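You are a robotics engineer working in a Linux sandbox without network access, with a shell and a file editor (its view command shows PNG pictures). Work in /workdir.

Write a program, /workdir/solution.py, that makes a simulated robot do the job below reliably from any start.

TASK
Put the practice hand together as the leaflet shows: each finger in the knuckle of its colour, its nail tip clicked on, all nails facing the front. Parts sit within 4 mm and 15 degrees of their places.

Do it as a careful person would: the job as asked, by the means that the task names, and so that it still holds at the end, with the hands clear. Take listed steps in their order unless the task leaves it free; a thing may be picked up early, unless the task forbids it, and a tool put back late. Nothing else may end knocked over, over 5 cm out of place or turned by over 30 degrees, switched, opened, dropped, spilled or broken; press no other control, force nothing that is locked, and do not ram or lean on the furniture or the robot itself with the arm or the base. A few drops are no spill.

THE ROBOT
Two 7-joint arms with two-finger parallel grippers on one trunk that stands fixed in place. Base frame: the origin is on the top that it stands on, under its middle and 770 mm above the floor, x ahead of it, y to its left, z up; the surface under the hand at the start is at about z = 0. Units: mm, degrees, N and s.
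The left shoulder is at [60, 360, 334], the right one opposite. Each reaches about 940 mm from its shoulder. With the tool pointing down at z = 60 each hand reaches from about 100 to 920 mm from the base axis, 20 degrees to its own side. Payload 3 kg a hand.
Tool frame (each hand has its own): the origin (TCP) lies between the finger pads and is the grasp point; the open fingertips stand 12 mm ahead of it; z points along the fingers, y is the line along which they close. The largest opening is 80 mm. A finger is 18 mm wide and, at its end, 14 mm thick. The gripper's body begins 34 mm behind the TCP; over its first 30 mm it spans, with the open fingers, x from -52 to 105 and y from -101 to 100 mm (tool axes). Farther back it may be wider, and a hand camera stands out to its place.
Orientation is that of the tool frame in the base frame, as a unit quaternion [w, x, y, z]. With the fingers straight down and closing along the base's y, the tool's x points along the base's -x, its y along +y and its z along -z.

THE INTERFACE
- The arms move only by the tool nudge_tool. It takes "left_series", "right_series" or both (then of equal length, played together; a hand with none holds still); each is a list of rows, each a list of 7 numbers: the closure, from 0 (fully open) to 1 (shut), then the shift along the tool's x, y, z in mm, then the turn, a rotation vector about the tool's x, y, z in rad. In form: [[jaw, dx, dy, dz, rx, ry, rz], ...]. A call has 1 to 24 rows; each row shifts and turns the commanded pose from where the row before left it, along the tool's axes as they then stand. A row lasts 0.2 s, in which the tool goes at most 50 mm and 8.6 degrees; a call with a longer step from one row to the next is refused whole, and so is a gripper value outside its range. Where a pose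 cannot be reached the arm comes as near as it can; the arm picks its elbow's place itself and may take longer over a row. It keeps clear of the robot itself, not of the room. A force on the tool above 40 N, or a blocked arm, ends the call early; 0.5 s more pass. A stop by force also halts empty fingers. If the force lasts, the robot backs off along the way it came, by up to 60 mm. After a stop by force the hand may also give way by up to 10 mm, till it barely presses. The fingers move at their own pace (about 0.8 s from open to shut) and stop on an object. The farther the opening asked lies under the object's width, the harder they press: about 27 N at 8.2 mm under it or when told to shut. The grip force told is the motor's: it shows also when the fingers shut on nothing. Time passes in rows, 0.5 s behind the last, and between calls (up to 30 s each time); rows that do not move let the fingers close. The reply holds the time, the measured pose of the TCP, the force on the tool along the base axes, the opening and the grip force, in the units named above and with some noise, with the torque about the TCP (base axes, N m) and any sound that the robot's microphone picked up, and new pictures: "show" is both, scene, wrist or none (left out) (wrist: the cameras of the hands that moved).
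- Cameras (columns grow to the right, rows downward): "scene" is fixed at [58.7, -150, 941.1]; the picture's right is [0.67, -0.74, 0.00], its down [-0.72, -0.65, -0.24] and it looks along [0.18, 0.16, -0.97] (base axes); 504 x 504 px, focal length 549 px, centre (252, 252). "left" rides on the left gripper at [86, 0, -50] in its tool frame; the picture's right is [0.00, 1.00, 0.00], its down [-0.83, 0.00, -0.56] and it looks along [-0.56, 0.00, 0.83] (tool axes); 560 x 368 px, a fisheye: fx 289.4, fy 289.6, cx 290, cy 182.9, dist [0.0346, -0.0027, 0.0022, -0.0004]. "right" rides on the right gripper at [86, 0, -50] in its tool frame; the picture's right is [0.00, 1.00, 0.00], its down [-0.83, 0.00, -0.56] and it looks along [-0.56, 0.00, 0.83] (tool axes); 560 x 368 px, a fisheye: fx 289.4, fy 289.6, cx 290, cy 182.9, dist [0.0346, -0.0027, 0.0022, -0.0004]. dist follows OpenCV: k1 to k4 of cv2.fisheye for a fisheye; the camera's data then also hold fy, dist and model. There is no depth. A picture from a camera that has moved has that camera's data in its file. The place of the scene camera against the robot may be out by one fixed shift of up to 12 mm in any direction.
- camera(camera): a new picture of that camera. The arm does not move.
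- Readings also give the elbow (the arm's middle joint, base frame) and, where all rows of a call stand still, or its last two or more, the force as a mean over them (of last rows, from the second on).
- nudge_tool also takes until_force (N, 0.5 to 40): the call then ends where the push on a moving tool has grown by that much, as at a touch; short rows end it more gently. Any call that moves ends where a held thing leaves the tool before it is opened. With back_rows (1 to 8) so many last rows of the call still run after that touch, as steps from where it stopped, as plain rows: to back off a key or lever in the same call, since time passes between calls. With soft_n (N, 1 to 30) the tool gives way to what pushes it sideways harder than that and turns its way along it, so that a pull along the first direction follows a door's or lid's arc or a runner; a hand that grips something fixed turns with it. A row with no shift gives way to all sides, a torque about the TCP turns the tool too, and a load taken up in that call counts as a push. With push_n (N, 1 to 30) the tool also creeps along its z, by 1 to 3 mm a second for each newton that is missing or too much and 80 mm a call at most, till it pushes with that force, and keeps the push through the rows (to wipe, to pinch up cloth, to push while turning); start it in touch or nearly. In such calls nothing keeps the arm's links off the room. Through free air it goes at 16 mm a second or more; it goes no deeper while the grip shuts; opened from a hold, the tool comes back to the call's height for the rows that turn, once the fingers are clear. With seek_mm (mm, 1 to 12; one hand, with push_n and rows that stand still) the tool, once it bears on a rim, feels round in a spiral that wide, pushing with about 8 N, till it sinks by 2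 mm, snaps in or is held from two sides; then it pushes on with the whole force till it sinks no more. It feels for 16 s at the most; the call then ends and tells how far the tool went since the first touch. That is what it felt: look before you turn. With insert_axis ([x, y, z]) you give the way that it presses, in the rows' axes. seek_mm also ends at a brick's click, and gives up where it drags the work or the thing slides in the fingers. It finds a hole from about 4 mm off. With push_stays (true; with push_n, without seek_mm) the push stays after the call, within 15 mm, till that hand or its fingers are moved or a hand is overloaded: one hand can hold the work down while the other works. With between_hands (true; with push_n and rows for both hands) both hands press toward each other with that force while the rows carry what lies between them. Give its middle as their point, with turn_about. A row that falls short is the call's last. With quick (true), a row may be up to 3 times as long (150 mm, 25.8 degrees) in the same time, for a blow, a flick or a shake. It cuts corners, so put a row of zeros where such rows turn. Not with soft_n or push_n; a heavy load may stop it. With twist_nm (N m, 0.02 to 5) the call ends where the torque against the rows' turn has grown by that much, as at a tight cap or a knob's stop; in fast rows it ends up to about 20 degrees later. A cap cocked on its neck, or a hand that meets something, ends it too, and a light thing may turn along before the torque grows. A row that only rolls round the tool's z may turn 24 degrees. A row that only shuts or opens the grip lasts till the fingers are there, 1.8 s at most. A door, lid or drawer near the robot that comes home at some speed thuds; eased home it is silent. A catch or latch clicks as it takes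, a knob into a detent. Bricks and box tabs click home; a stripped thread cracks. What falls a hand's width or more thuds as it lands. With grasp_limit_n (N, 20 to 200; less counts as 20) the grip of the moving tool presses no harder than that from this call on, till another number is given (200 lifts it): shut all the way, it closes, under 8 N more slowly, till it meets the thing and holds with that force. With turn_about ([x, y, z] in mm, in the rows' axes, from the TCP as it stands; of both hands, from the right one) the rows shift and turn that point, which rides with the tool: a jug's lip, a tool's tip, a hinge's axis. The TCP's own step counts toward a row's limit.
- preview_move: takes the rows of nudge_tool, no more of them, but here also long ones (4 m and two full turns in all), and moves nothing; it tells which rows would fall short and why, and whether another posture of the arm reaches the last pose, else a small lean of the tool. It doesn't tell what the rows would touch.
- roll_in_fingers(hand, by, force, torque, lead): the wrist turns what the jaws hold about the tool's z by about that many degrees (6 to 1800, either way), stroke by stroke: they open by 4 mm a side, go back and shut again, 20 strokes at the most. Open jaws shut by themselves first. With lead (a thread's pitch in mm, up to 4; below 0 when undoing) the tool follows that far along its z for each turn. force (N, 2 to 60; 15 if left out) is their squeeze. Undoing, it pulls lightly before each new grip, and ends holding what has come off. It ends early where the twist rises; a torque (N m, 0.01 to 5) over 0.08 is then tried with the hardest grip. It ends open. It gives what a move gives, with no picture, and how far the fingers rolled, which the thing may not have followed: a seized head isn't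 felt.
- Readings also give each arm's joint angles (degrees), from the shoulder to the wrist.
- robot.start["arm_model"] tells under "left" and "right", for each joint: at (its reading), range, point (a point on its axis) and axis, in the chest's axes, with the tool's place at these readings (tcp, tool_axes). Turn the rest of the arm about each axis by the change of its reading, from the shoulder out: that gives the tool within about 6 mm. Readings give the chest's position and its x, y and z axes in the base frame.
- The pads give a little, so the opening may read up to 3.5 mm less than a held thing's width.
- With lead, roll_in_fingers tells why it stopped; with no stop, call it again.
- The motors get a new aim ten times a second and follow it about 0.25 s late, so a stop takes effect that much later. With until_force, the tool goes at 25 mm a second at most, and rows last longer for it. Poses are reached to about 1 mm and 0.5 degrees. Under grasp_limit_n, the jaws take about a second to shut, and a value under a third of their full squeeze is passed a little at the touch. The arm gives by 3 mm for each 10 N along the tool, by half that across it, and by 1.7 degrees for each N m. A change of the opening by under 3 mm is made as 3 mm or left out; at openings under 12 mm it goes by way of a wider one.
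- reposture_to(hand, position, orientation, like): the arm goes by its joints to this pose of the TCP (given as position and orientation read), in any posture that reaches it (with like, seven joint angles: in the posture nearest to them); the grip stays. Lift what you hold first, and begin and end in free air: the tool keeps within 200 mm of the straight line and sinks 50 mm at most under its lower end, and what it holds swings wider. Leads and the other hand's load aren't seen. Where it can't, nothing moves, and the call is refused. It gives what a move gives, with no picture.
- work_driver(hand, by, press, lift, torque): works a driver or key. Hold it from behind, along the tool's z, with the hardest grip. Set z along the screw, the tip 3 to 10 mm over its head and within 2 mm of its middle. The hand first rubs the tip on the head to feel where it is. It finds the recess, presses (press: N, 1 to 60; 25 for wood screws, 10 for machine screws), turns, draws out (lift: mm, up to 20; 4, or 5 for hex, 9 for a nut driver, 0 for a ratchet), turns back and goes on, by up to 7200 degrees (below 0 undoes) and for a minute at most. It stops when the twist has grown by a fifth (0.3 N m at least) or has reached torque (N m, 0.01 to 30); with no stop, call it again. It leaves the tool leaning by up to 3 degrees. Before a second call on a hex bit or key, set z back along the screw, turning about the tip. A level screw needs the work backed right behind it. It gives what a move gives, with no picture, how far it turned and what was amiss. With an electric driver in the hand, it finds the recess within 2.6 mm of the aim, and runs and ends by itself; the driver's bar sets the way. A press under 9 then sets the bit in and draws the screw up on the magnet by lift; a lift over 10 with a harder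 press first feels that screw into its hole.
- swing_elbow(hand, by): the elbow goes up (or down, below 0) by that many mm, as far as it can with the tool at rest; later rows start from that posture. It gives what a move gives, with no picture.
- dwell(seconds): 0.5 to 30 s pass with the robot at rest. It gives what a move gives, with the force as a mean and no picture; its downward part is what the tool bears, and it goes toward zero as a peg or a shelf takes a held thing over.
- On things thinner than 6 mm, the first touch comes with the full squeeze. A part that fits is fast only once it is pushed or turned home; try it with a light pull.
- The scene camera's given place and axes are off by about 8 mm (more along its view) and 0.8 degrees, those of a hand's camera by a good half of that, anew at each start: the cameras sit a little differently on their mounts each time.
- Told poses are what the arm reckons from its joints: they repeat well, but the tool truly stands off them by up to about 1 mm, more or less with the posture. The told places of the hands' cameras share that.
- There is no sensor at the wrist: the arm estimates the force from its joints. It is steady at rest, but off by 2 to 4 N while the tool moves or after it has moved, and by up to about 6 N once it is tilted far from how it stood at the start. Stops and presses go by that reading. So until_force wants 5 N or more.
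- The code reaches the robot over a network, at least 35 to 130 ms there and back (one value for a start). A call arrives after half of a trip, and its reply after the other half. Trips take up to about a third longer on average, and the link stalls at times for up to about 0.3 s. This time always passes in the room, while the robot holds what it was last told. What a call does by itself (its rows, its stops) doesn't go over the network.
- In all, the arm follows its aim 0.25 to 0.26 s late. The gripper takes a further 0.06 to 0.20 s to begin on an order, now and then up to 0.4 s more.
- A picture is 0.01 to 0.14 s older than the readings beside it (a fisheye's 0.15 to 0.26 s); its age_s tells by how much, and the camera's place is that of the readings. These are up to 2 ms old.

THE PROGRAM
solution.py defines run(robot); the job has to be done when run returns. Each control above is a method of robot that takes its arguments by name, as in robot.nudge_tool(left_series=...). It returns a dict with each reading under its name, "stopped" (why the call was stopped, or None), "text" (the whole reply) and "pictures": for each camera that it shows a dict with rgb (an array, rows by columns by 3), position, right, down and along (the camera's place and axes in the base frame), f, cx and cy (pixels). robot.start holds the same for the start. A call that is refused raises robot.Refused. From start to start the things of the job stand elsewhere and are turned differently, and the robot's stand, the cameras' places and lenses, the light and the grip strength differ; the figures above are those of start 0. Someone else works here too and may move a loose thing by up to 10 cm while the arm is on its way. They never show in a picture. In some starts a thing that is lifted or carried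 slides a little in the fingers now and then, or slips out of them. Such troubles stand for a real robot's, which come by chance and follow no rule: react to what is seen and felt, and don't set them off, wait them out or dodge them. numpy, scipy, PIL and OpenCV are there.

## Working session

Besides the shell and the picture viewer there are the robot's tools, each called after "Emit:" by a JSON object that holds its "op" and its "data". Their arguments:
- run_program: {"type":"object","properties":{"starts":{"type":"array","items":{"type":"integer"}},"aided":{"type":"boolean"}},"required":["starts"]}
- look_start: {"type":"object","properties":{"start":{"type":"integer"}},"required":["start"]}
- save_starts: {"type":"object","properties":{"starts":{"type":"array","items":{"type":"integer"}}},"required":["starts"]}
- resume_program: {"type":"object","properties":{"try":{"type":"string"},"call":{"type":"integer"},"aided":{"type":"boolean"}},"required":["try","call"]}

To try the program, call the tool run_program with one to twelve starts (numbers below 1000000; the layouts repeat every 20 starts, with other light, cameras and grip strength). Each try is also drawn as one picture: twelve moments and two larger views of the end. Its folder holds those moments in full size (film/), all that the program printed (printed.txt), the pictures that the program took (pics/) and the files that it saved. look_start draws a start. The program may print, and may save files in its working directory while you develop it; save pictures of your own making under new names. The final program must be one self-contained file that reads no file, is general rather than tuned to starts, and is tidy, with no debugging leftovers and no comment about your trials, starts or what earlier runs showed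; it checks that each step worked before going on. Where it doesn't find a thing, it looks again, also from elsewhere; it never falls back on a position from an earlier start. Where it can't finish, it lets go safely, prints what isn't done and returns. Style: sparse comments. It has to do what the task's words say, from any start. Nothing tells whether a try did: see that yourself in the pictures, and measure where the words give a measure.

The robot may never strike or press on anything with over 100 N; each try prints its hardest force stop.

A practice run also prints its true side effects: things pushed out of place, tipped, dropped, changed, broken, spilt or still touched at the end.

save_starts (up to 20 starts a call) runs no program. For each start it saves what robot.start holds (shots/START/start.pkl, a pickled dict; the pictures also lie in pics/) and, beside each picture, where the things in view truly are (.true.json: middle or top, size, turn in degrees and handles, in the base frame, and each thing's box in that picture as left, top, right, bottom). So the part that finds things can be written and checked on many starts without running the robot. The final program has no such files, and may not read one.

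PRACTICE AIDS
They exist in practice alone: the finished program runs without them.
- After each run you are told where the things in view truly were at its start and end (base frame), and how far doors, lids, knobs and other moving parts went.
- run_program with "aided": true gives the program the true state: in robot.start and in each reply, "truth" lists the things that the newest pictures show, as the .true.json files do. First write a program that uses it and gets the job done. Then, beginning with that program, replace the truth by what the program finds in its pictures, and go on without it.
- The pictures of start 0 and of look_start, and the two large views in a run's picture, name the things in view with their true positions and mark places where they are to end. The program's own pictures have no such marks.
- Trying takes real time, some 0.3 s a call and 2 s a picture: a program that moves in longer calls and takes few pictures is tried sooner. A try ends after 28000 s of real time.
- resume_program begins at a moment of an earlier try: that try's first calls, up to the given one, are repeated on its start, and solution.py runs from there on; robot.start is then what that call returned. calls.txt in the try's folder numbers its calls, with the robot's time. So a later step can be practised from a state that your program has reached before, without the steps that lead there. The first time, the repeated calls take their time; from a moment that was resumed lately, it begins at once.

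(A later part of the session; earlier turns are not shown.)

View /workdir/v/a.png

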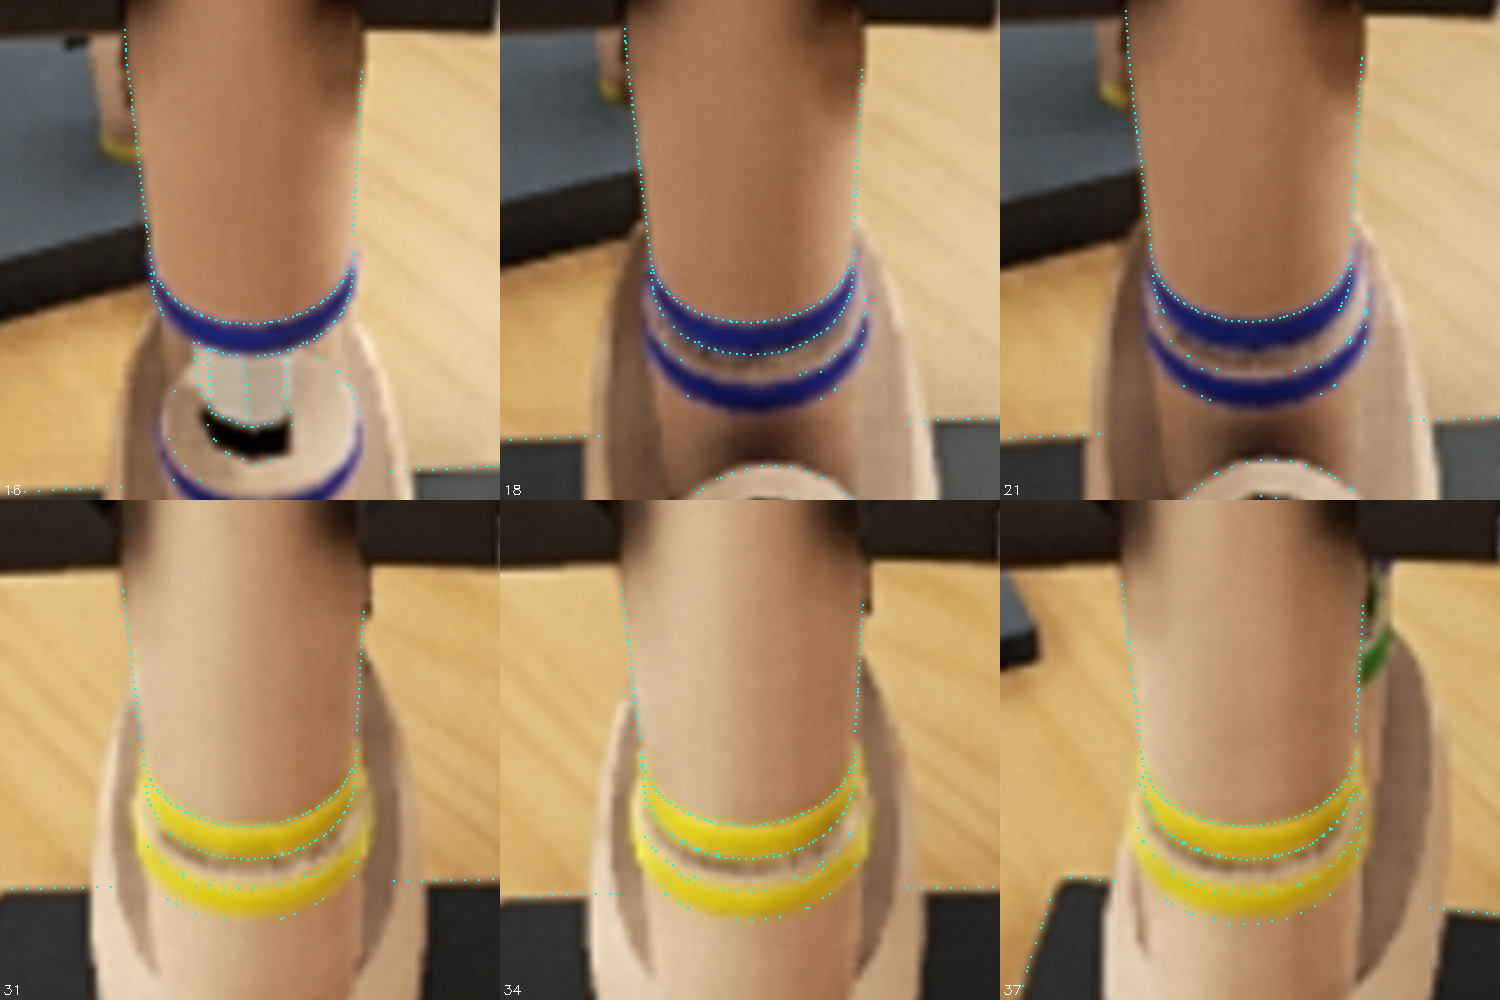

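```bash
cd /workdir; wc -l src/*.py dev/*.py; ls runs 2>/dev/null | tail -20; ls
```

```text
    71 src/a_math.py
   235 src/b_shapes.py
   264 src/c_vision.py
   156 src/c_zsearch.py
   197 src/d_arm.py
   137 src/e_room.py
   189 src/f_plan.py
   141 src/g_survey.py
   277 src/h_job.py
    95 dev/base.py
    13 dev/cal0.py
   116 dev/dbg.py
    34 dev/e1.py
    26 dev/e13.py
    28 dev/e16.py
    11 dev/e17.py
    12 dev/e19.py
    34 dev/e2.py
    20 dev/e20.py
     5 dev/e21.py
    17 dev/e22.py
    17 dev/e23.py
    42 dev/e3.py
    35 dev/e4.py
    53 dev/e5.py
    59 dev/e6.py
    35 dev/e7.py
    10 dev/e8.py
   211 dev/fit0.py
    37 dev/lib.py
    13 dev/mont.py
    22 dev/replay.py
    10 dev/show.py
    10 dev/show2.py
     7 dev/sum.py
     7 dev/t.py
    22 dev/t1.py
     5 dev/t10.py
    14 dev/t11.py
    11 dev/t12.py
    19 dev/t13.py
    18 dev/t14.py
    17 dev/t15.py
    18 dev/t16.py
    18 dev/t17.py
    12 dev/t18.py
    11 dev/t19.py
    13 dev/t2.py
    33 dev/t20.py
    21 dev/t21.py
    10 dev/t22.py
    13 dev/t23.py
    29 dev/t3.py
     9 dev/t30.py
    13 dev/t31.py
     9 dev/t32.py
    17 dev/t33.py
    47 dev/t34.py
    13 dev/t35.py
    31 dev/t36.py
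    12 dev/t37.py
    10 dev/t38.py
    20 dev/t39.py
    35 dev/t4.py
    11 dev/t40.py
    21 dev/t41.py
    14 dev/t42.py
     6 dev/t43.py
    22 dev/t5.py
    18 dev/t6.py
    18 dev/t7.py
    28 dev/t8.py
    12 dev/t9.py
    19 dev/truth.py
  3315 total
011_start18
011_start19
012_start7
013_start0
014_start0
015_start0
016_start0
017_start0
017_start20
018_start20
019_start20
020_start20
021_start20
022_start20
023_start20
024_start20
025_start1
025_start15
025_start3
025_start7
dev
ds
pics
runs
shots
solution.py
src
start0
v
```

```bash
cd /workdir; cat src/a_math.py src/b_shapes.py src/c_vision.py
```

```text
import copy
import functools
import itertools
from collections import namedtuple

import cv2
import numpy as np
from scipy.linalg import block_diag
from scipy.spatial import ConvexHull, cKDTree
from scipy.spatial.transform import Rotation

X, Y, Z = np.eye(3)


def unit(v):
    v = np.asarray(v, float)
    return v / np.linalg.norm(v, axis=-1, keepdims=True)


def norm(v):
    return float(np.linalg.norm(v))


def rotation(vector):
    return cv2.Rodrigues(np.asarray(vector, float))[0]


def turns(axis, angles):
    k = np.cross(np.eye(3), axis)
    return np.eye(3) + np.sin(angles)[:, None, None] * k + (1 - np.cos(angles))[:, None, None] * (k @ k)


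class Pose:
    """A rigid transform; `a @ b` chains two, `a(points)` moves points."""

    def __init__(self, p=(0, 0, 0), R=np.eye(3)):
        self.p, self.R = np.array(p, float), np.array(R, float)

    def __matmul__(self, other):
        return Pose(self.R @ other.p + self.p, self.R @ other.R)

    def __call__(self, points):
        return np.asarray(points, float) @ self.R.T + self.p

    @property
    def inv(self):
        return Pose(-self.R.T @ self.p, self.R.T)

    @property
    def rotvec(self):
        return Rotation.from_matrix(self.R).as_rotvec()

    @property
    def angle(self):
        return np.degrees(np.arccos(np.clip((np.trace(self.R) - 1) / 2, -1, 1)))

    def nudged(self, step):
        return self @ Pose(step[:3], rotation(step[3:]))

    def step_to(self, other):
        d = self.inv @ other
        return np.r_[d.p, d.rotvec]


def shift(x=0, y=0, z=0):
    return Pose((x, y, z))


def turn(axis, degrees):
    return Pose(R=rotation(np.radians(degrees) * axis))


# Shapes. A part's z runs from its foot to its top and its nail faces -y.

WOOD, SKIN, WHITE, DARK, RED, YELLOW, GREEN, BLUE, PURPLE, OTHER = range(10)
Digit = namedtuple("Digit", "name colour radius length tip_radius knuckle_radius x z fan")
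DIGITS = [
    Digit("middle", GREEN, 9.2, 57.0, 8.75, 10.35, -11.0, 131.0, 0),
    Digit("ring", BLUE, 8.8, 51.0, 8.35, 9.95, 14.0, 128.0, 6),
    Digit("index", YELLOW, 9.0, 47.0, 8.6, 10.2, -35.8, 127.0, -8),
    Digit("little", PURPLE, 8.2, 35.0, 7.8, 9.4, 38.0, 119.0, 14),
    Digit("thumb", RED, 10.1, 25.0, 9.5, 11.3, -63.6, 90.0, -33),
]
ROOT_PEG, TOP_PEG, TIP_BODY, HAND_BASE = 13.9, 8.1, 27.3, 14.0
SIDES = unit([v for v in itertools.product(range(-3, 4), repeat=3) if max(map(abs, v)) == 3])


def box(x, y, z):
    return np.array(list(itertools.product(x, y, z)), float)


def lathe(profile, sides=24):
    a = np.arange(sides) * 2 * np.pi / sides
    grow = 2 / (1 + np.cos(np.pi / sides))
    return np.array([(grow * r * np.cos(b), grow * r * np.sin(b), z) for z, r in profile for b in a])


def end_face(label, z, place=Pose()):
    return Piece(label, place(box((-99, 99), (-99, 99), (z - 0.01, z + 0.01))))


def bounding_sphere(points):
    centre = (points.max(0) + points.min(0)) / 2
    return centre, np.linalg.norm(points - centre, axis=1).max()


def keyed(radius, heights):
    """A prism with a flat at the back: the shape of pegs and sockets."""
    return np.array([(radius * np.cos(a), radius * np.sin(a), z)
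                     for a in np.radians(range(150, 391, 40)) for z in heights])


class Piece:
    """A convex solid of one material. Marks are solids that paint the surface within them."""

    def __init__(self, label, corners, marks=(), exact=True, faceted=False):
        self.hull = ConvexHull(corners)
        self.label, self.marks, self.exact, self.faceted = label, marks, exact, faceted
        self.corners = self.hull.points[self.hull.vertices]
        planes = self.hull.equations
        self.planes = planes[np.unique(planes.round(4), axis=0, return_index=True)[1]].astype(np.float32)
        self.centre, self.radius = bounding_sphere(self.corners)

    def gap(self, points):
        return (points.astype(np.float32) @ self.planes[:, :3].T + self.planes[:, 3]).max(1)

    def paint(self, points):
        """For each point the number of the mark on it, 0 for none."""
        found = np.zeros(len(points), int)
        for number, mark in enumerate(self.marks, 1):
            found[mark.gap(points) < 0] = number
        return found

    def patch(self, points):
        """For each point the number of the facet or mark that it lies on."""
        return (points @ self.planes[:, :3].T + self.planes[:, 3]).argmax(1) if self.faceted else self.paint(points)

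    def hit(self, origin, rays):
        """The distance along each ray to the piece, inf for a miss."""
        distance = np.full(len(rays), np.inf)
        c = self.centre - origin
        near = np.flatnonzero(c @ c - (rays @ c) ** 2 < self.radius ** 2)
        inside = -(self.planes[:, :3] @ origin + self.planes[:, 3]).astype(np.float32)
        if len(near) and (inside < 0).any():
            inverse = self.planes[:, :3] / (inside[:, None] + 1e-9) @ rays[near].astype(np.float32).T
            enter, leave = inverse[inside < 0].min(0), inverse[inside >= 0].max(0)
            ok = (enter > 0) & (enter > leave)
            distance[near[ok]] = 1 / enter[ok]
        return distance

    def sample(self, spacing):
        """Points spread evenly over the surface, with their normals and labels."""
        tri = self.hull.points[self.hull.simplices]
        area = np.linalg.norm(np.cross(tri[:, 1] - tri[:, 0], tri[:, 2] - tri[:, 0]), axis=1) / 2
        k = np.arange(int(area.sum() / spacing ** 2)) + 0.5
        face = np.searchsorted(np.cumsum(area), k * spacing ** 2)
        u, v = np.sqrt(k * 0.7548777 % 1), k * 0.5698403 % 1
        points = np.einsum("nk,nkj->nj", np.c_[1 - u, u * v, u - u * v], tri[face])
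        labels = np.array([piece.label for piece in (self, *self.marks)])
        return points, self.hull.equations[face, :3], labels[self.paint(points)]


class Shape:
    def __init__(self, pieces, spacing):
        self.pieces, self.spacing = pieces, spacing
        self.corners = np.vstack([p.corners for p in pieces])
        self.centre, self.radius = bounding_sphere(self.corners)
        points, normals, labels = map(np.concatenate, zip(*(p.sample(spacing) for p in pieces)))
        outside = self.gap(points + 0.1 * normals) > 0
        self.points, self.normals, self.labels = points[outside], normals[outside], labels[outside]
        self.probes = np.vstack([self.points] + [p.corners[::1 + len(p.corners) // 40] for p in pieces])

    def gap(self, points):
        return np.min([p.gap(points) for p in self.pieces], axis=0)

    def tree(self):
        return cKDTree(self.probes)

    def shown(self):
        """The area that each surface point shows from each of the SIDES."""
        areas = []
        for side in SIDES:
            eye = self.centre + (150 + 2 * self.radius) * side
            rays, distance = unit(self.points - eye), np.linalg.norm(self.points - eye, axis=1)
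            seen = np.min([p.hit(eye, rays) for p in self.pieces], axis=0) > distance - 0.5
            areas.append(seen * np.maximum(0, -(rays * self.normals).sum(1)) * self.spacing ** 2)
        return np.array(areas, np.float32)


class Thing:
    def __init__(self, name, shape, pose=None):
        self.name, self.shape, self.pose = name, shape, pose

    def at(self, pose):
        other = copy.copy(self)
        other.pose = pose
        return other

    def portion(self, first, end):
        return Thing(self.name, Shape(self.shape.pieces[first:end], 4), self.pose)

    @property
    def centre(self):
        return self.pose(self.shape.centre)

    def gap(self, other, limit=40.0):
        """The free distance to another thing, as far as it is under the limit."""
        if norm(self.centre - other.centre) > self.shape.radius + other.shape.radius + limit:
            return limit
        for a, b in ((self, other), (other, self)):
            points = (a.pose.inv @ b.pose)(b.shape.probes)
            low, high = a.shape.corners.min(0) - limit, a.shape.corners.max(0) + limit
            points = points[((points > low) & (points < high)).all(1)]
            if len(points):
                limit = min(limit, float(a.shape.gap(points).min()))
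        return limit


class Part(Thing):
    """A finger or a nail tip."""

    def __init__(self, digit, is_tip):
        shape = tip_shape(digit) if is_tip else finger_shape(digit)
        super().__init__(digit.name + (" nail tip" if is_tip else " finger"), shape)
        self.digit, self.is_tip = digit, is_tip
        self.radius = digit.tip_radius if is_tip else digit.radius
        self.length = TIP_BODY if is_tip else digit.length
        self.deep_hold, self.top_hold = 17 if is_tip else digit.length - 6, max(24.5, self.length - 4)
        self.travel = TOP_PEG if is_tip else ROOT_PEG
        self.seat = knuckle(digit) @ shift(z=digit.length if is_tip else 0)
        self.seated = False

    @property
    def standing(self):
        return self.pose.R[2, 2] > 0.7


def knuckle(digit):
    return shift(digit.x, 0, digit.z) @ turn(Y, digit.fan)


def finger_shape(digit):
    r, length = digit.radius, digit.length
    body = lathe([(0, r - 1), (1, r + 0.2), (0.55 * length, r + 0.4), (length - 1.1, r - 0.4), (length, r - 1.5)])
    return Shape([
        Piece(SKIN, body),
        Piece(digit.colour, lathe([(1.4, r + 0.32), (5.3, r + 0.32)])),
        Piece(WHITE, keyed(4.45, (length, length + TOP_PEG)), faceted=True),
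        Piece(WHITE, keyed(5.8, (-ROOT_PEG, 0)), faceted=True),
    ], 2.5)


def tip_shape(digit):
    r, k = digit.tip_radius, digit.tip_radius / 8.5
    sections = [(9, 3.7, 0.7, -0.1), (11, 6.85, 0.9, 2), (18, 7.6, 0.9, 3.1), (26, 7.4, 0.9, 3),
                (33, 5.55, 0.8, 1.4), (36.3, 2.85, 0.5, 0.7), (38.2, 0.8, 0.1, 0.2)]
    nail = [(half * k * s, -r - ridge + (ridge + edge * k) * s * s, z)
            for z, half, ridge, edge in sections for s in np.linspace(-1, 1, 7)]
    body = lathe([(0, r + 0.15), (14, r + 0.26), (22, r - 0.47 * k), (TIP_BODY, r - 3.3 * k)])
    hole = Piece(DARK, keyed(4.7, (-1, 0.1)))
    return Shape([Piece(SKIN, body, [hole, end_face(SKIN, TIP_BODY)]), Piece(digit.colour, nail)], 2.5)


def hand_shape():
    def palm(rings):
        return Piece(SKIN, np.vstack([lathe([(z, 1)]) * (a, b, 1) for z, a, b in rings]), exact=False)

    foot = np.vstack([box((-74.7, 74.7), (-54.7, 54.7), (1.2, 12.8)), box((-73.5, 73.5), (-53.5, 53.5), (0, HAND_BASE))])
    pieces = [Piece(DARK, foot),
              palm([(HAND_BASE, 31, 20), (36, 30, 18)]),
              palm([(36, 30, 18), (62, 44, 17), (88, 47, 15), (98, 44, 13)])]
    for digit in DIGITS:
        place, r = knuckle(digit), digit.knuckle_radius
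        hole = Piece(DARK, place(keyed(5.92, (-0.1, 1))))
        pieces.append(Piece(SKIN, place(lathe([(-32, r), (-8, r)])), exact=False))
        pieces.append(Piece(SKIN, place(lathe([(-8, r), (0, r)])), [end_face(SKIN, 0, place), hole]))
        pieces.append(Piece(digit.colour, place(lathe([(-4.75, r + 0.18), (-0.85, r + 0.18)]))))
    return Shape(pieces, 4)


def plate_shape(height):
    return Shape([Piece(DARK, box((-85, 85), (-65, 65), (0, height)), [end_face(DARK, height)])], 8)


def leaflet_shape():
    side = [(0, 0), (134, 265), (193, 0)]
    dark_print = Piece(DARK, box((42, 182), (0, 60), (13, 108)))
    return Shape([Piece(OTHER, [(x, y, z) for x in (-210, 210) for y, z in side], [dark_print])], 15)


@functools.lru_cache(None)
def gripper_shape(opening):
    half = opening / 2
    pieces = [Piece(OTHER, np.vstack([box((-x, x), (-y, y), (z,)) for x, y, z in
                                    ((14, 98, -33), (25, 103, -70), (32, 103, -112))])),
              Piece(OTHER, box((-53, -25), (-19, 19), (-86, -44)))]
    camera = [(73, -59), (90, -46), (112, -74), (93, -90), (25, -102), (25, -85)]
    pieces.append(Piece(OTHER, [(x, y, z) for x, z in camera for y in (-15, 15)]))
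    for s in (-1, 1):
        pieces.append(Piece(OTHER, box((-9.5, 9.5), (s * half, s * (half + 14.5)), (-8.5, 11.5))))
        pieces.append(Piece(OTHER, np.vstack([box((-10, 10), (s * (half + 8), s * (half + 16)), (-7,)),
                                            box((-12, 12), (s * (half + 13), s * (half + 29)), (-34, -24))])))
    return Shape(pieces, 8)



# Pictures, and fitting shapes to their edges.

OPPONENT = np.array([[0.5, 0.5, 0.5], [1.8, -1.8, 0], [0.8, 0.8, -1.6]], np.float32)
Outline = namedtuple("Outline", "pixels normals points")

# Colours as pinkness, warmth and lightness against the table's wood: label, mean, spread.
TONES = [
    (WOOD, (0.03, 0.09, -0.25), (0.05, 0.09, 0.22)), (WOOD, (-0.02, 0, 0), (0.04, 0.08, 0.12)),
    (WOOD, (0.08, -0.05, -0.05), (0.035, 0.08, 0.16)),
    (WOOD, (0.06, -0.22, 0.12), (0.04, 0.1, 0.13)), (SKIN, (0.21, -0.14, -0.44), (0.05, 0.12, 0.28)),
    (SKIN, (0.17, -0.22, -0.08), (0.04, 0.07, 0.15)), (SKIN, (0.15, -0.37, 0.22), (0.04, 0.08, 0.13)),
    (WHITE, (0.15, -0.53, 0.08), (0.04, 0.07, 0.2)), (WHITE, (0.13, -0.64, 0.44), (0.04, 0.08, 0.15)),
    (DARK, (0.2, -0.54, -1.2), (0.08, 0.22, 0.35)), (DARK, (0.17, -0.77, -0.64), (0.05, 0.1, 0.18)),
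    (RED, (1.4, 0.85, -1.2), (0.45, 0.3, 0.4)), (RED, (0.6, 0.2, -0.65), (0.2, 0.24, 0.45)),
    (YELLOW, (-1.1, 1, -0.6), (0.3, 0.3, 0.3)), (YELLOW, (-0.4, 0.2, -0.35), (0.2, 0.24, 0.35)),
    (GREEN, (-1, -0.4, -1), (0.5, 0.25, 0.35)), (GREEN, (-0.3, -0.35, -0.5), (0.2, 0.15, 0.4)),
    (BLUE, (0.85, -1.6, -1.1), (0.22, 0.45, 0.35)), (BLUE, (0.52, -0.85, -0.6), (0.14, 0.2, 0.45)),
    (PURPLE, (1.6, -0.8, -1), (0.5, 0.18, 0.35)), (PURPLE, (0.75, -0.52, -0.6), (0.22, 0.14, 0.45)),
]
TONE_LOW, TONE_STEP, TONE_CELLS = np.array([-1.2, -1.8, -1.8]), np.array([0.02, 0.04, 0.1]), (140, 72, 26)


@functools.lru_cache(None)
def chances():
    """For each label, how likely a pixel in each cell of colour belongs to it."""
    cells = (TONE_LOW + TONE_STEP * np.indices(TONE_CELLS).reshape(3, -1).T).astype(np.float32)
    table = np.zeros((OTHER + 1, len(cells)), np.float32)
    for label, mean, spread in TONES:
        table[label] += (1 + (((cells - mean) / spread) ** 2).sum(1) / 8) ** -5.5 / np.prod(spread)
    table /= table.sum(0)
    table[OTHER] = 1 - table[WOOD]
    table[SKIN] += 0.7 * table[WHITE]
    return table


def picture_axes(picture):
    return Rotation.from_matrix(np.array([picture["right"], picture["down"], picture["along"]]).T).as_matrix()


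class Camera:
    """A wrist camera; its pose is its place on the gripper."""

    def __init__(self, picture, tool):
        self.pose = self.told = tool.inv @ Pose(picture["position"], picture_axes(picture))
        self.size = np.array(picture["rgb"].shape[1::-1])
        self.focal = np.array([picture["f"], picture["fy"]], np.float32)
        self.centre = np.array([picture["cx"], picture["cy"]], np.float32)
        self.lens = np.array([*picture["dist"][::-1], 1], np.float32)
        self.wood = []

    def bent(self, angle):
        return angle * np.polyval(self.lens, angle * angle)

    def pixels(self, x, y, z):
        r = np.sqrt(x * x + y * y) + 1e-6
        scale = self.bent(np.minimum(np.arctan2(r, z), 1.6)) / r
        return x * scale * self.focal[0] + self.centre[0], y * scale * self.focal[1] + self.centre[1]

    def cells(self, rgb):
        """The colour cell of each pixel."""
        r, g, b = np.log(cv2.GaussianBlur(rgb.astype(np.float32), (0, 0), 0.6) + 12).transpose(2, 0, 1)
        tones = np.stack([r + b - 2 * g, r - b, (r + g + b) / 3], -1)
        some = tones[::4, ::4].reshape(-1, 3)
        wood = some[(some[:, 1] > 0.35) & (some[:, 0] < 0)]
        usual = np.median(wood if len(wood) > len(some) / 10 else some, axis=0)
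        if len(wood) > len(some) / 4:
            self.wood.append(usual[:2].copy())
        if self.wood:
            usual[:2] = np.median(self.wood, axis=0)
        index = np.rint((tones - usual - TONE_LOW) / TONE_STEP).astype(int)
        return np.ravel_multi_index(index.transpose(2, 0, 1), TONE_CELLS, mode="clip").astype(np.int32)

    def rays(self, pixels):
        flat, angles = (pixels - self.centre) / self.focal, np.linspace(0, 1.6, 400)
        r = np.linalg.norm(flat, axis=1) + 1e-9
        angle = np.interp(r, self.bent(angles), angles)
        return np.c_[flat * (np.sin(angle) / r)[:, None], np.cos(angle)]


class View:
    """A picture; its pose is that of the tool which took it."""

    def __init__(self, picture, arm):
        self.camera, self.rgb = arm.camera, picture["rgb"]
        self.cells = self.camera.cells(self.rgb)
        self.pose = self.told = Pose(arm.pose.p, picture_axes(picture) @ arm.camera.told.R.T)
        self.carried = arm.tools(self.pose)
        self.contrast = self.rgb.astype(np.float32) @ OPPONENT.T

    @property
    def eye(self):
        return self.pose @ self.camera.pose

    def project(self, points):
        return np.stack(self.camera.pixels(*self.eye.inv(points).T), -1)

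    def rays(self, pixels):
        return self.camera.rays(pixels) @ self.eye.R.T

    def cast(self, pieces, pixels):
        """For each pixel the nearest of the placed pieces (-1 for none), the mark on it and its distance."""
        eye, rays = self.eye.p, self.rays(pixels)
        first, mark, depth = np.full(len(rays), -1), np.zeros(len(rays), int), np.full(len(rays), 5000.0)
        for i, (piece, pose) in enumerate(pieces):
            origin, local = (eye - pose.p) @ pose.R, rays @ pose.R
            distance = piece.hit(origin, local)
            nearer = np.flatnonzero(distance < depth)
            first[nearer], depth[nearer] = i, distance[nearer]
            mark[nearer] = piece.patch(origin + local[nearer] * distance[nearer, None])
        return first, mark, depth

    def in_the_way(self, thing, others):
        """The pieces of other things that may hide some of a thing."""
        eye = self.eye.p
        axis, distance = unit(thing.centre - eye), norm(thing.centre - eye)
        found = []
        for other in [*others, *(t for t in self.carried if t.name != thing.name)]:
            for piece in other.shape.pieces:
                offset = other.pose(piece.centre) - eye
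                along = offset @ axis
                reach = piece.radius + 1.3 * thing.shape.radius * max(0, along + piece.radius) / distance
                if along - piece.radius < distance + thing.shape.radius and norm(offset - along * axis) < reach:
                    found.append((piece, other.pose))
        return found

    def outline(self, thing, others):
        """The edges that a thing should show: their pixels, their normals and their points on the thing."""
        pieces = [(piece, thing.pose) for piece in thing.shape.pieces]
        exact = np.array([piece.exact for piece, _ in pieces])
        corners = self.project(thing.pose(np.vstack([piece.corners for piece, _ in pieces if piece.exact])))
        low, high = np.maximum(corners.min(0) - 4, 6), np.minimum(corners.max(0) + 4, self.camera.size - 6)
        if (high - low < 8).any():
            return None
        pieces += self.in_the_way(thing, others)
        exact = np.r_[exact, np.zeros(len(pieces) + 1 - len(exact), bool)]

        def regions(pixels):
            first, mark, depth = self.cast(pieces, pixels)
            return np.where(exact[first], 1 + 16 * first + mark, 0), depth - 1.5 * ~exact[first]

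        step = np.clip(np.sqrt(np.prod(high - low)) / 70, 1.2, 3)
        grid = np.stack(np.meshgrid(*(np.arange(a, b, step) for a, b in zip(low, high))), -1)
        region = regions(grid.reshape(-1, 2))[0].reshape(grid.shape[:2])
        across, down = region[:, 1:] != region[:, :-1], region[1:] != region[:-1]
        a, b = np.r_[grid[:, :-1][across], grid[:-1][down]], np.r_[grid[:, 1:][across], grid[1:][down]]
        if len(a) < 10:
            return None
        region_a = np.r_[region[:, :-1][across], region[:-1][down]]
        for _ in range(4):
            middle = (a + b) / 2
            same = (regions(middle)[0] == region_a)[:, None]
            a, b = np.where(same, middle, a), np.where(same, b, middle)
        sides, depths = (found.reshape(2, -1) for found in regions(np.r_[a, b]))
        pixels = (a + b) / 2
        keys = np.c_[pixels, 100 * np.sort(sides.T)]
        spacing, near = cKDTree(keys).query(keys, 5)
        local = pixels[near] - pixels[near].mean(1, keepdims=True)
        spread, axes = np.linalg.eigh(local.transpose(0, 2, 1) @ local)
        keep = (spread[:, 0] < 0.03 * spread[:, 1]) & (spacing[:, -1] < 4 * step)
        keep &= np.choose(depths.argmin(0), sides) > 0
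        points = self.eye.p + self.rays(pixels) * depths.min(0)[:, None]
        return Outline(pixels[keep], axes[keep, :, 0], thing.pose.inv(points[keep])) if keep.any() else None

    def slopes(self, pixels, normals, reach):
        """The contrast across each edge at half-pixel steps within reach."""
        steps = np.arange(-reach - 1, reach + 1.1, 0.5)
        line = pixels[:, None] + normals[:, None] * steps[:, None]
        along = (normals[:, ::-1] * (1, -1))[:, None]
        profile = sum(cv2.remap(self.contrast, (line + k * along).astype(np.float32), None, cv2.INTER_CUBIC)
                      for k in (-1, 0, 1)) / 3
        return np.linalg.norm(profile[:, 4:] - profile[:, :-4], axis=-1)

    def edges(self, pixels, normals, reach):
        """How far along each normal the picture has its edge, and how much that edge counts."""
        slopes = self.slopes(pixels, normals, reach)
        peak = slopes[:, 1:-1].argmax(1) + 1
        before, top, after = np.take_along_axis(slopes, peak[:, None] + (-1, 0, 1), 1).T
        offset = (peak + 0.5 * (before - after) / np.minimum(before - 2 * top + after, -1e-6)) / 2 - reach
        weight = (top >= np.maximum(before, after)) * np.clip((top - 8) / 30, 0, 1)
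        return np.where(weight > 0, offset, 0), weight


def leeway(shifts, degrees, frame=Pose()):
    """How firmly a guessed pose holds, given how far it may be off along and about the axes of a frame on it."""
    spread = np.r_[np.broadcast_to(shifts, 3), np.radians(np.broadcast_to(degrees, 3))]
    change = np.kron(np.eye(2), frame.R.T)
    change[:3, 3:] = frame.R.T @ np.cross(frame.p, np.eye(3))
    return change.T @ np.diag(spread ** -2.0) @ change


def refine(free, views, others, reaches):
    """Fits poses to the edges in the views, searching as many pixels far as each of the reaches says.

    `free` maps things, cameras and views to their leeway. Returns the share of the edges that were met.
    """
    things = [item for item in free if isinstance(item, Thing)]
    anchors = [getattr(item, "told", item.pose) for item in free]
    firmness = block_diag(*free.values())
    met = 0.0
    for reach in reaches:
        rows, offsets, weights = [], [], []
        for view, thing in itertools.product(views, things):
            outline = view.outline(thing, [t for t in (*things, *others) if t is not thing])
            if outline is None:
                continue
            points = thing.pose(outline.points)
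            slope = np.stack([((view.project(points + 0.2 * axis) - view.project(points - 0.2 * axis))
                               * outline.normals).sum(1) / 0.4 for axis in (X, Y, Z)], 1)
            moved = {thing: (1, thing.pose), view.camera: (-1, view.eye), view: (-1, view.pose)}
            row = np.zeros((len(points), len(free), 6))
            for i, item in enumerate(free):
                if item in moved:
                    sign, frame = moved[item]
                    row[:, i] = sign * np.c_[slope @ frame.R, np.cross(points - frame.p, slope) @ frame.R]
            offset, weight = view.edges(outline.pixels, outline.normals, reach)
            rows.append(row.reshape(len(points), -1)), offsets.append(offset), weights.append(weight)
        if not rows:
            return 0.0
        rows, offsets, weights = map(np.concatenate, (rows, offsets, weights))
        pull = firmness @ np.concatenate([item.pose.step_to(anchor) for item, anchor in zip(free, anchors)])
        step = np.zeros(rows.shape[1])
        for scale in np.geomspace(reach, max(reach / 5, 0.6), 6):
            weighted = rows.T * (weights / 4 / (1 + ((offsets - rows @ step) / scale) ** 2) ** 2)
            step = np.linalg.solve(weighted @ rows + firmness, weighted @ offsets + pull)
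        for item, change in zip(free, step.reshape(-1, 6)):
            item.pose = item.pose.nudged(change)
        met = np.mean((weights > 0) * np.exp(-(offsets - rows @ step) ** 2))
    return met


def refine_best(guesses, free, views, others, reaches):
    """Refines from each guess, a dict of poses, and keeps the result that meets most edges."""
    before, results = {item: item.pose for item in free}, []
    for guess in guesses:
        for item, pose in {**before, **guess}.items():
            item.pose = pose
        results.append((refine(free, views, others, reaches), {item: item.pose for item in free}))
    met, poses = max(results, key=lambda result: result[0])
    for item, pose in poses.items():
        item.pose = pose
    return met


def read_turn(finger, spread, views, others):
    """Fits a finger of unknown turn: first its body, then its keyed top peg. Tells how distinct the turn is."""
    def contrast(pose):
        outlines = [(view, view.outline(peg.at(pose), others)) for view in views]
        slopes = [view.slopes(o.pixels, o.normals, 1)[:, 2] for view, o in outlines if o]
        return np.log(8 + np.concatenate(slopes)).mean() if slopes else 0

    body, peg = finger.portion(0, 2), finger.portion(2, 3)
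    for reach in (6, 3, 2):
        refine({body: spread}, views, [*others, finger.portion(2, 4).at(body.pose)], [reach])
    found = []
    for pose in sorted((body.pose @ turn(Z, a) for a in range(0, 360, 15)), key=contrast, reverse=True):
        if len(found) < 3 and all((pose.inv @ other).angle > 40 for other in found):
            peg.pose = pose
            refine({peg: leeway((0.5, 0.5, 0.3), (0.1, 0.1, 15))}, views, others, (2, 2, 1.5, 1.5))
            found.append(peg.pose)
    best, second = sorted(found, key=contrast, reverse=True)[:2]
    finger.pose = Pose(body.pose.p, best.R)
    return contrast(best) - contrast(second)
```

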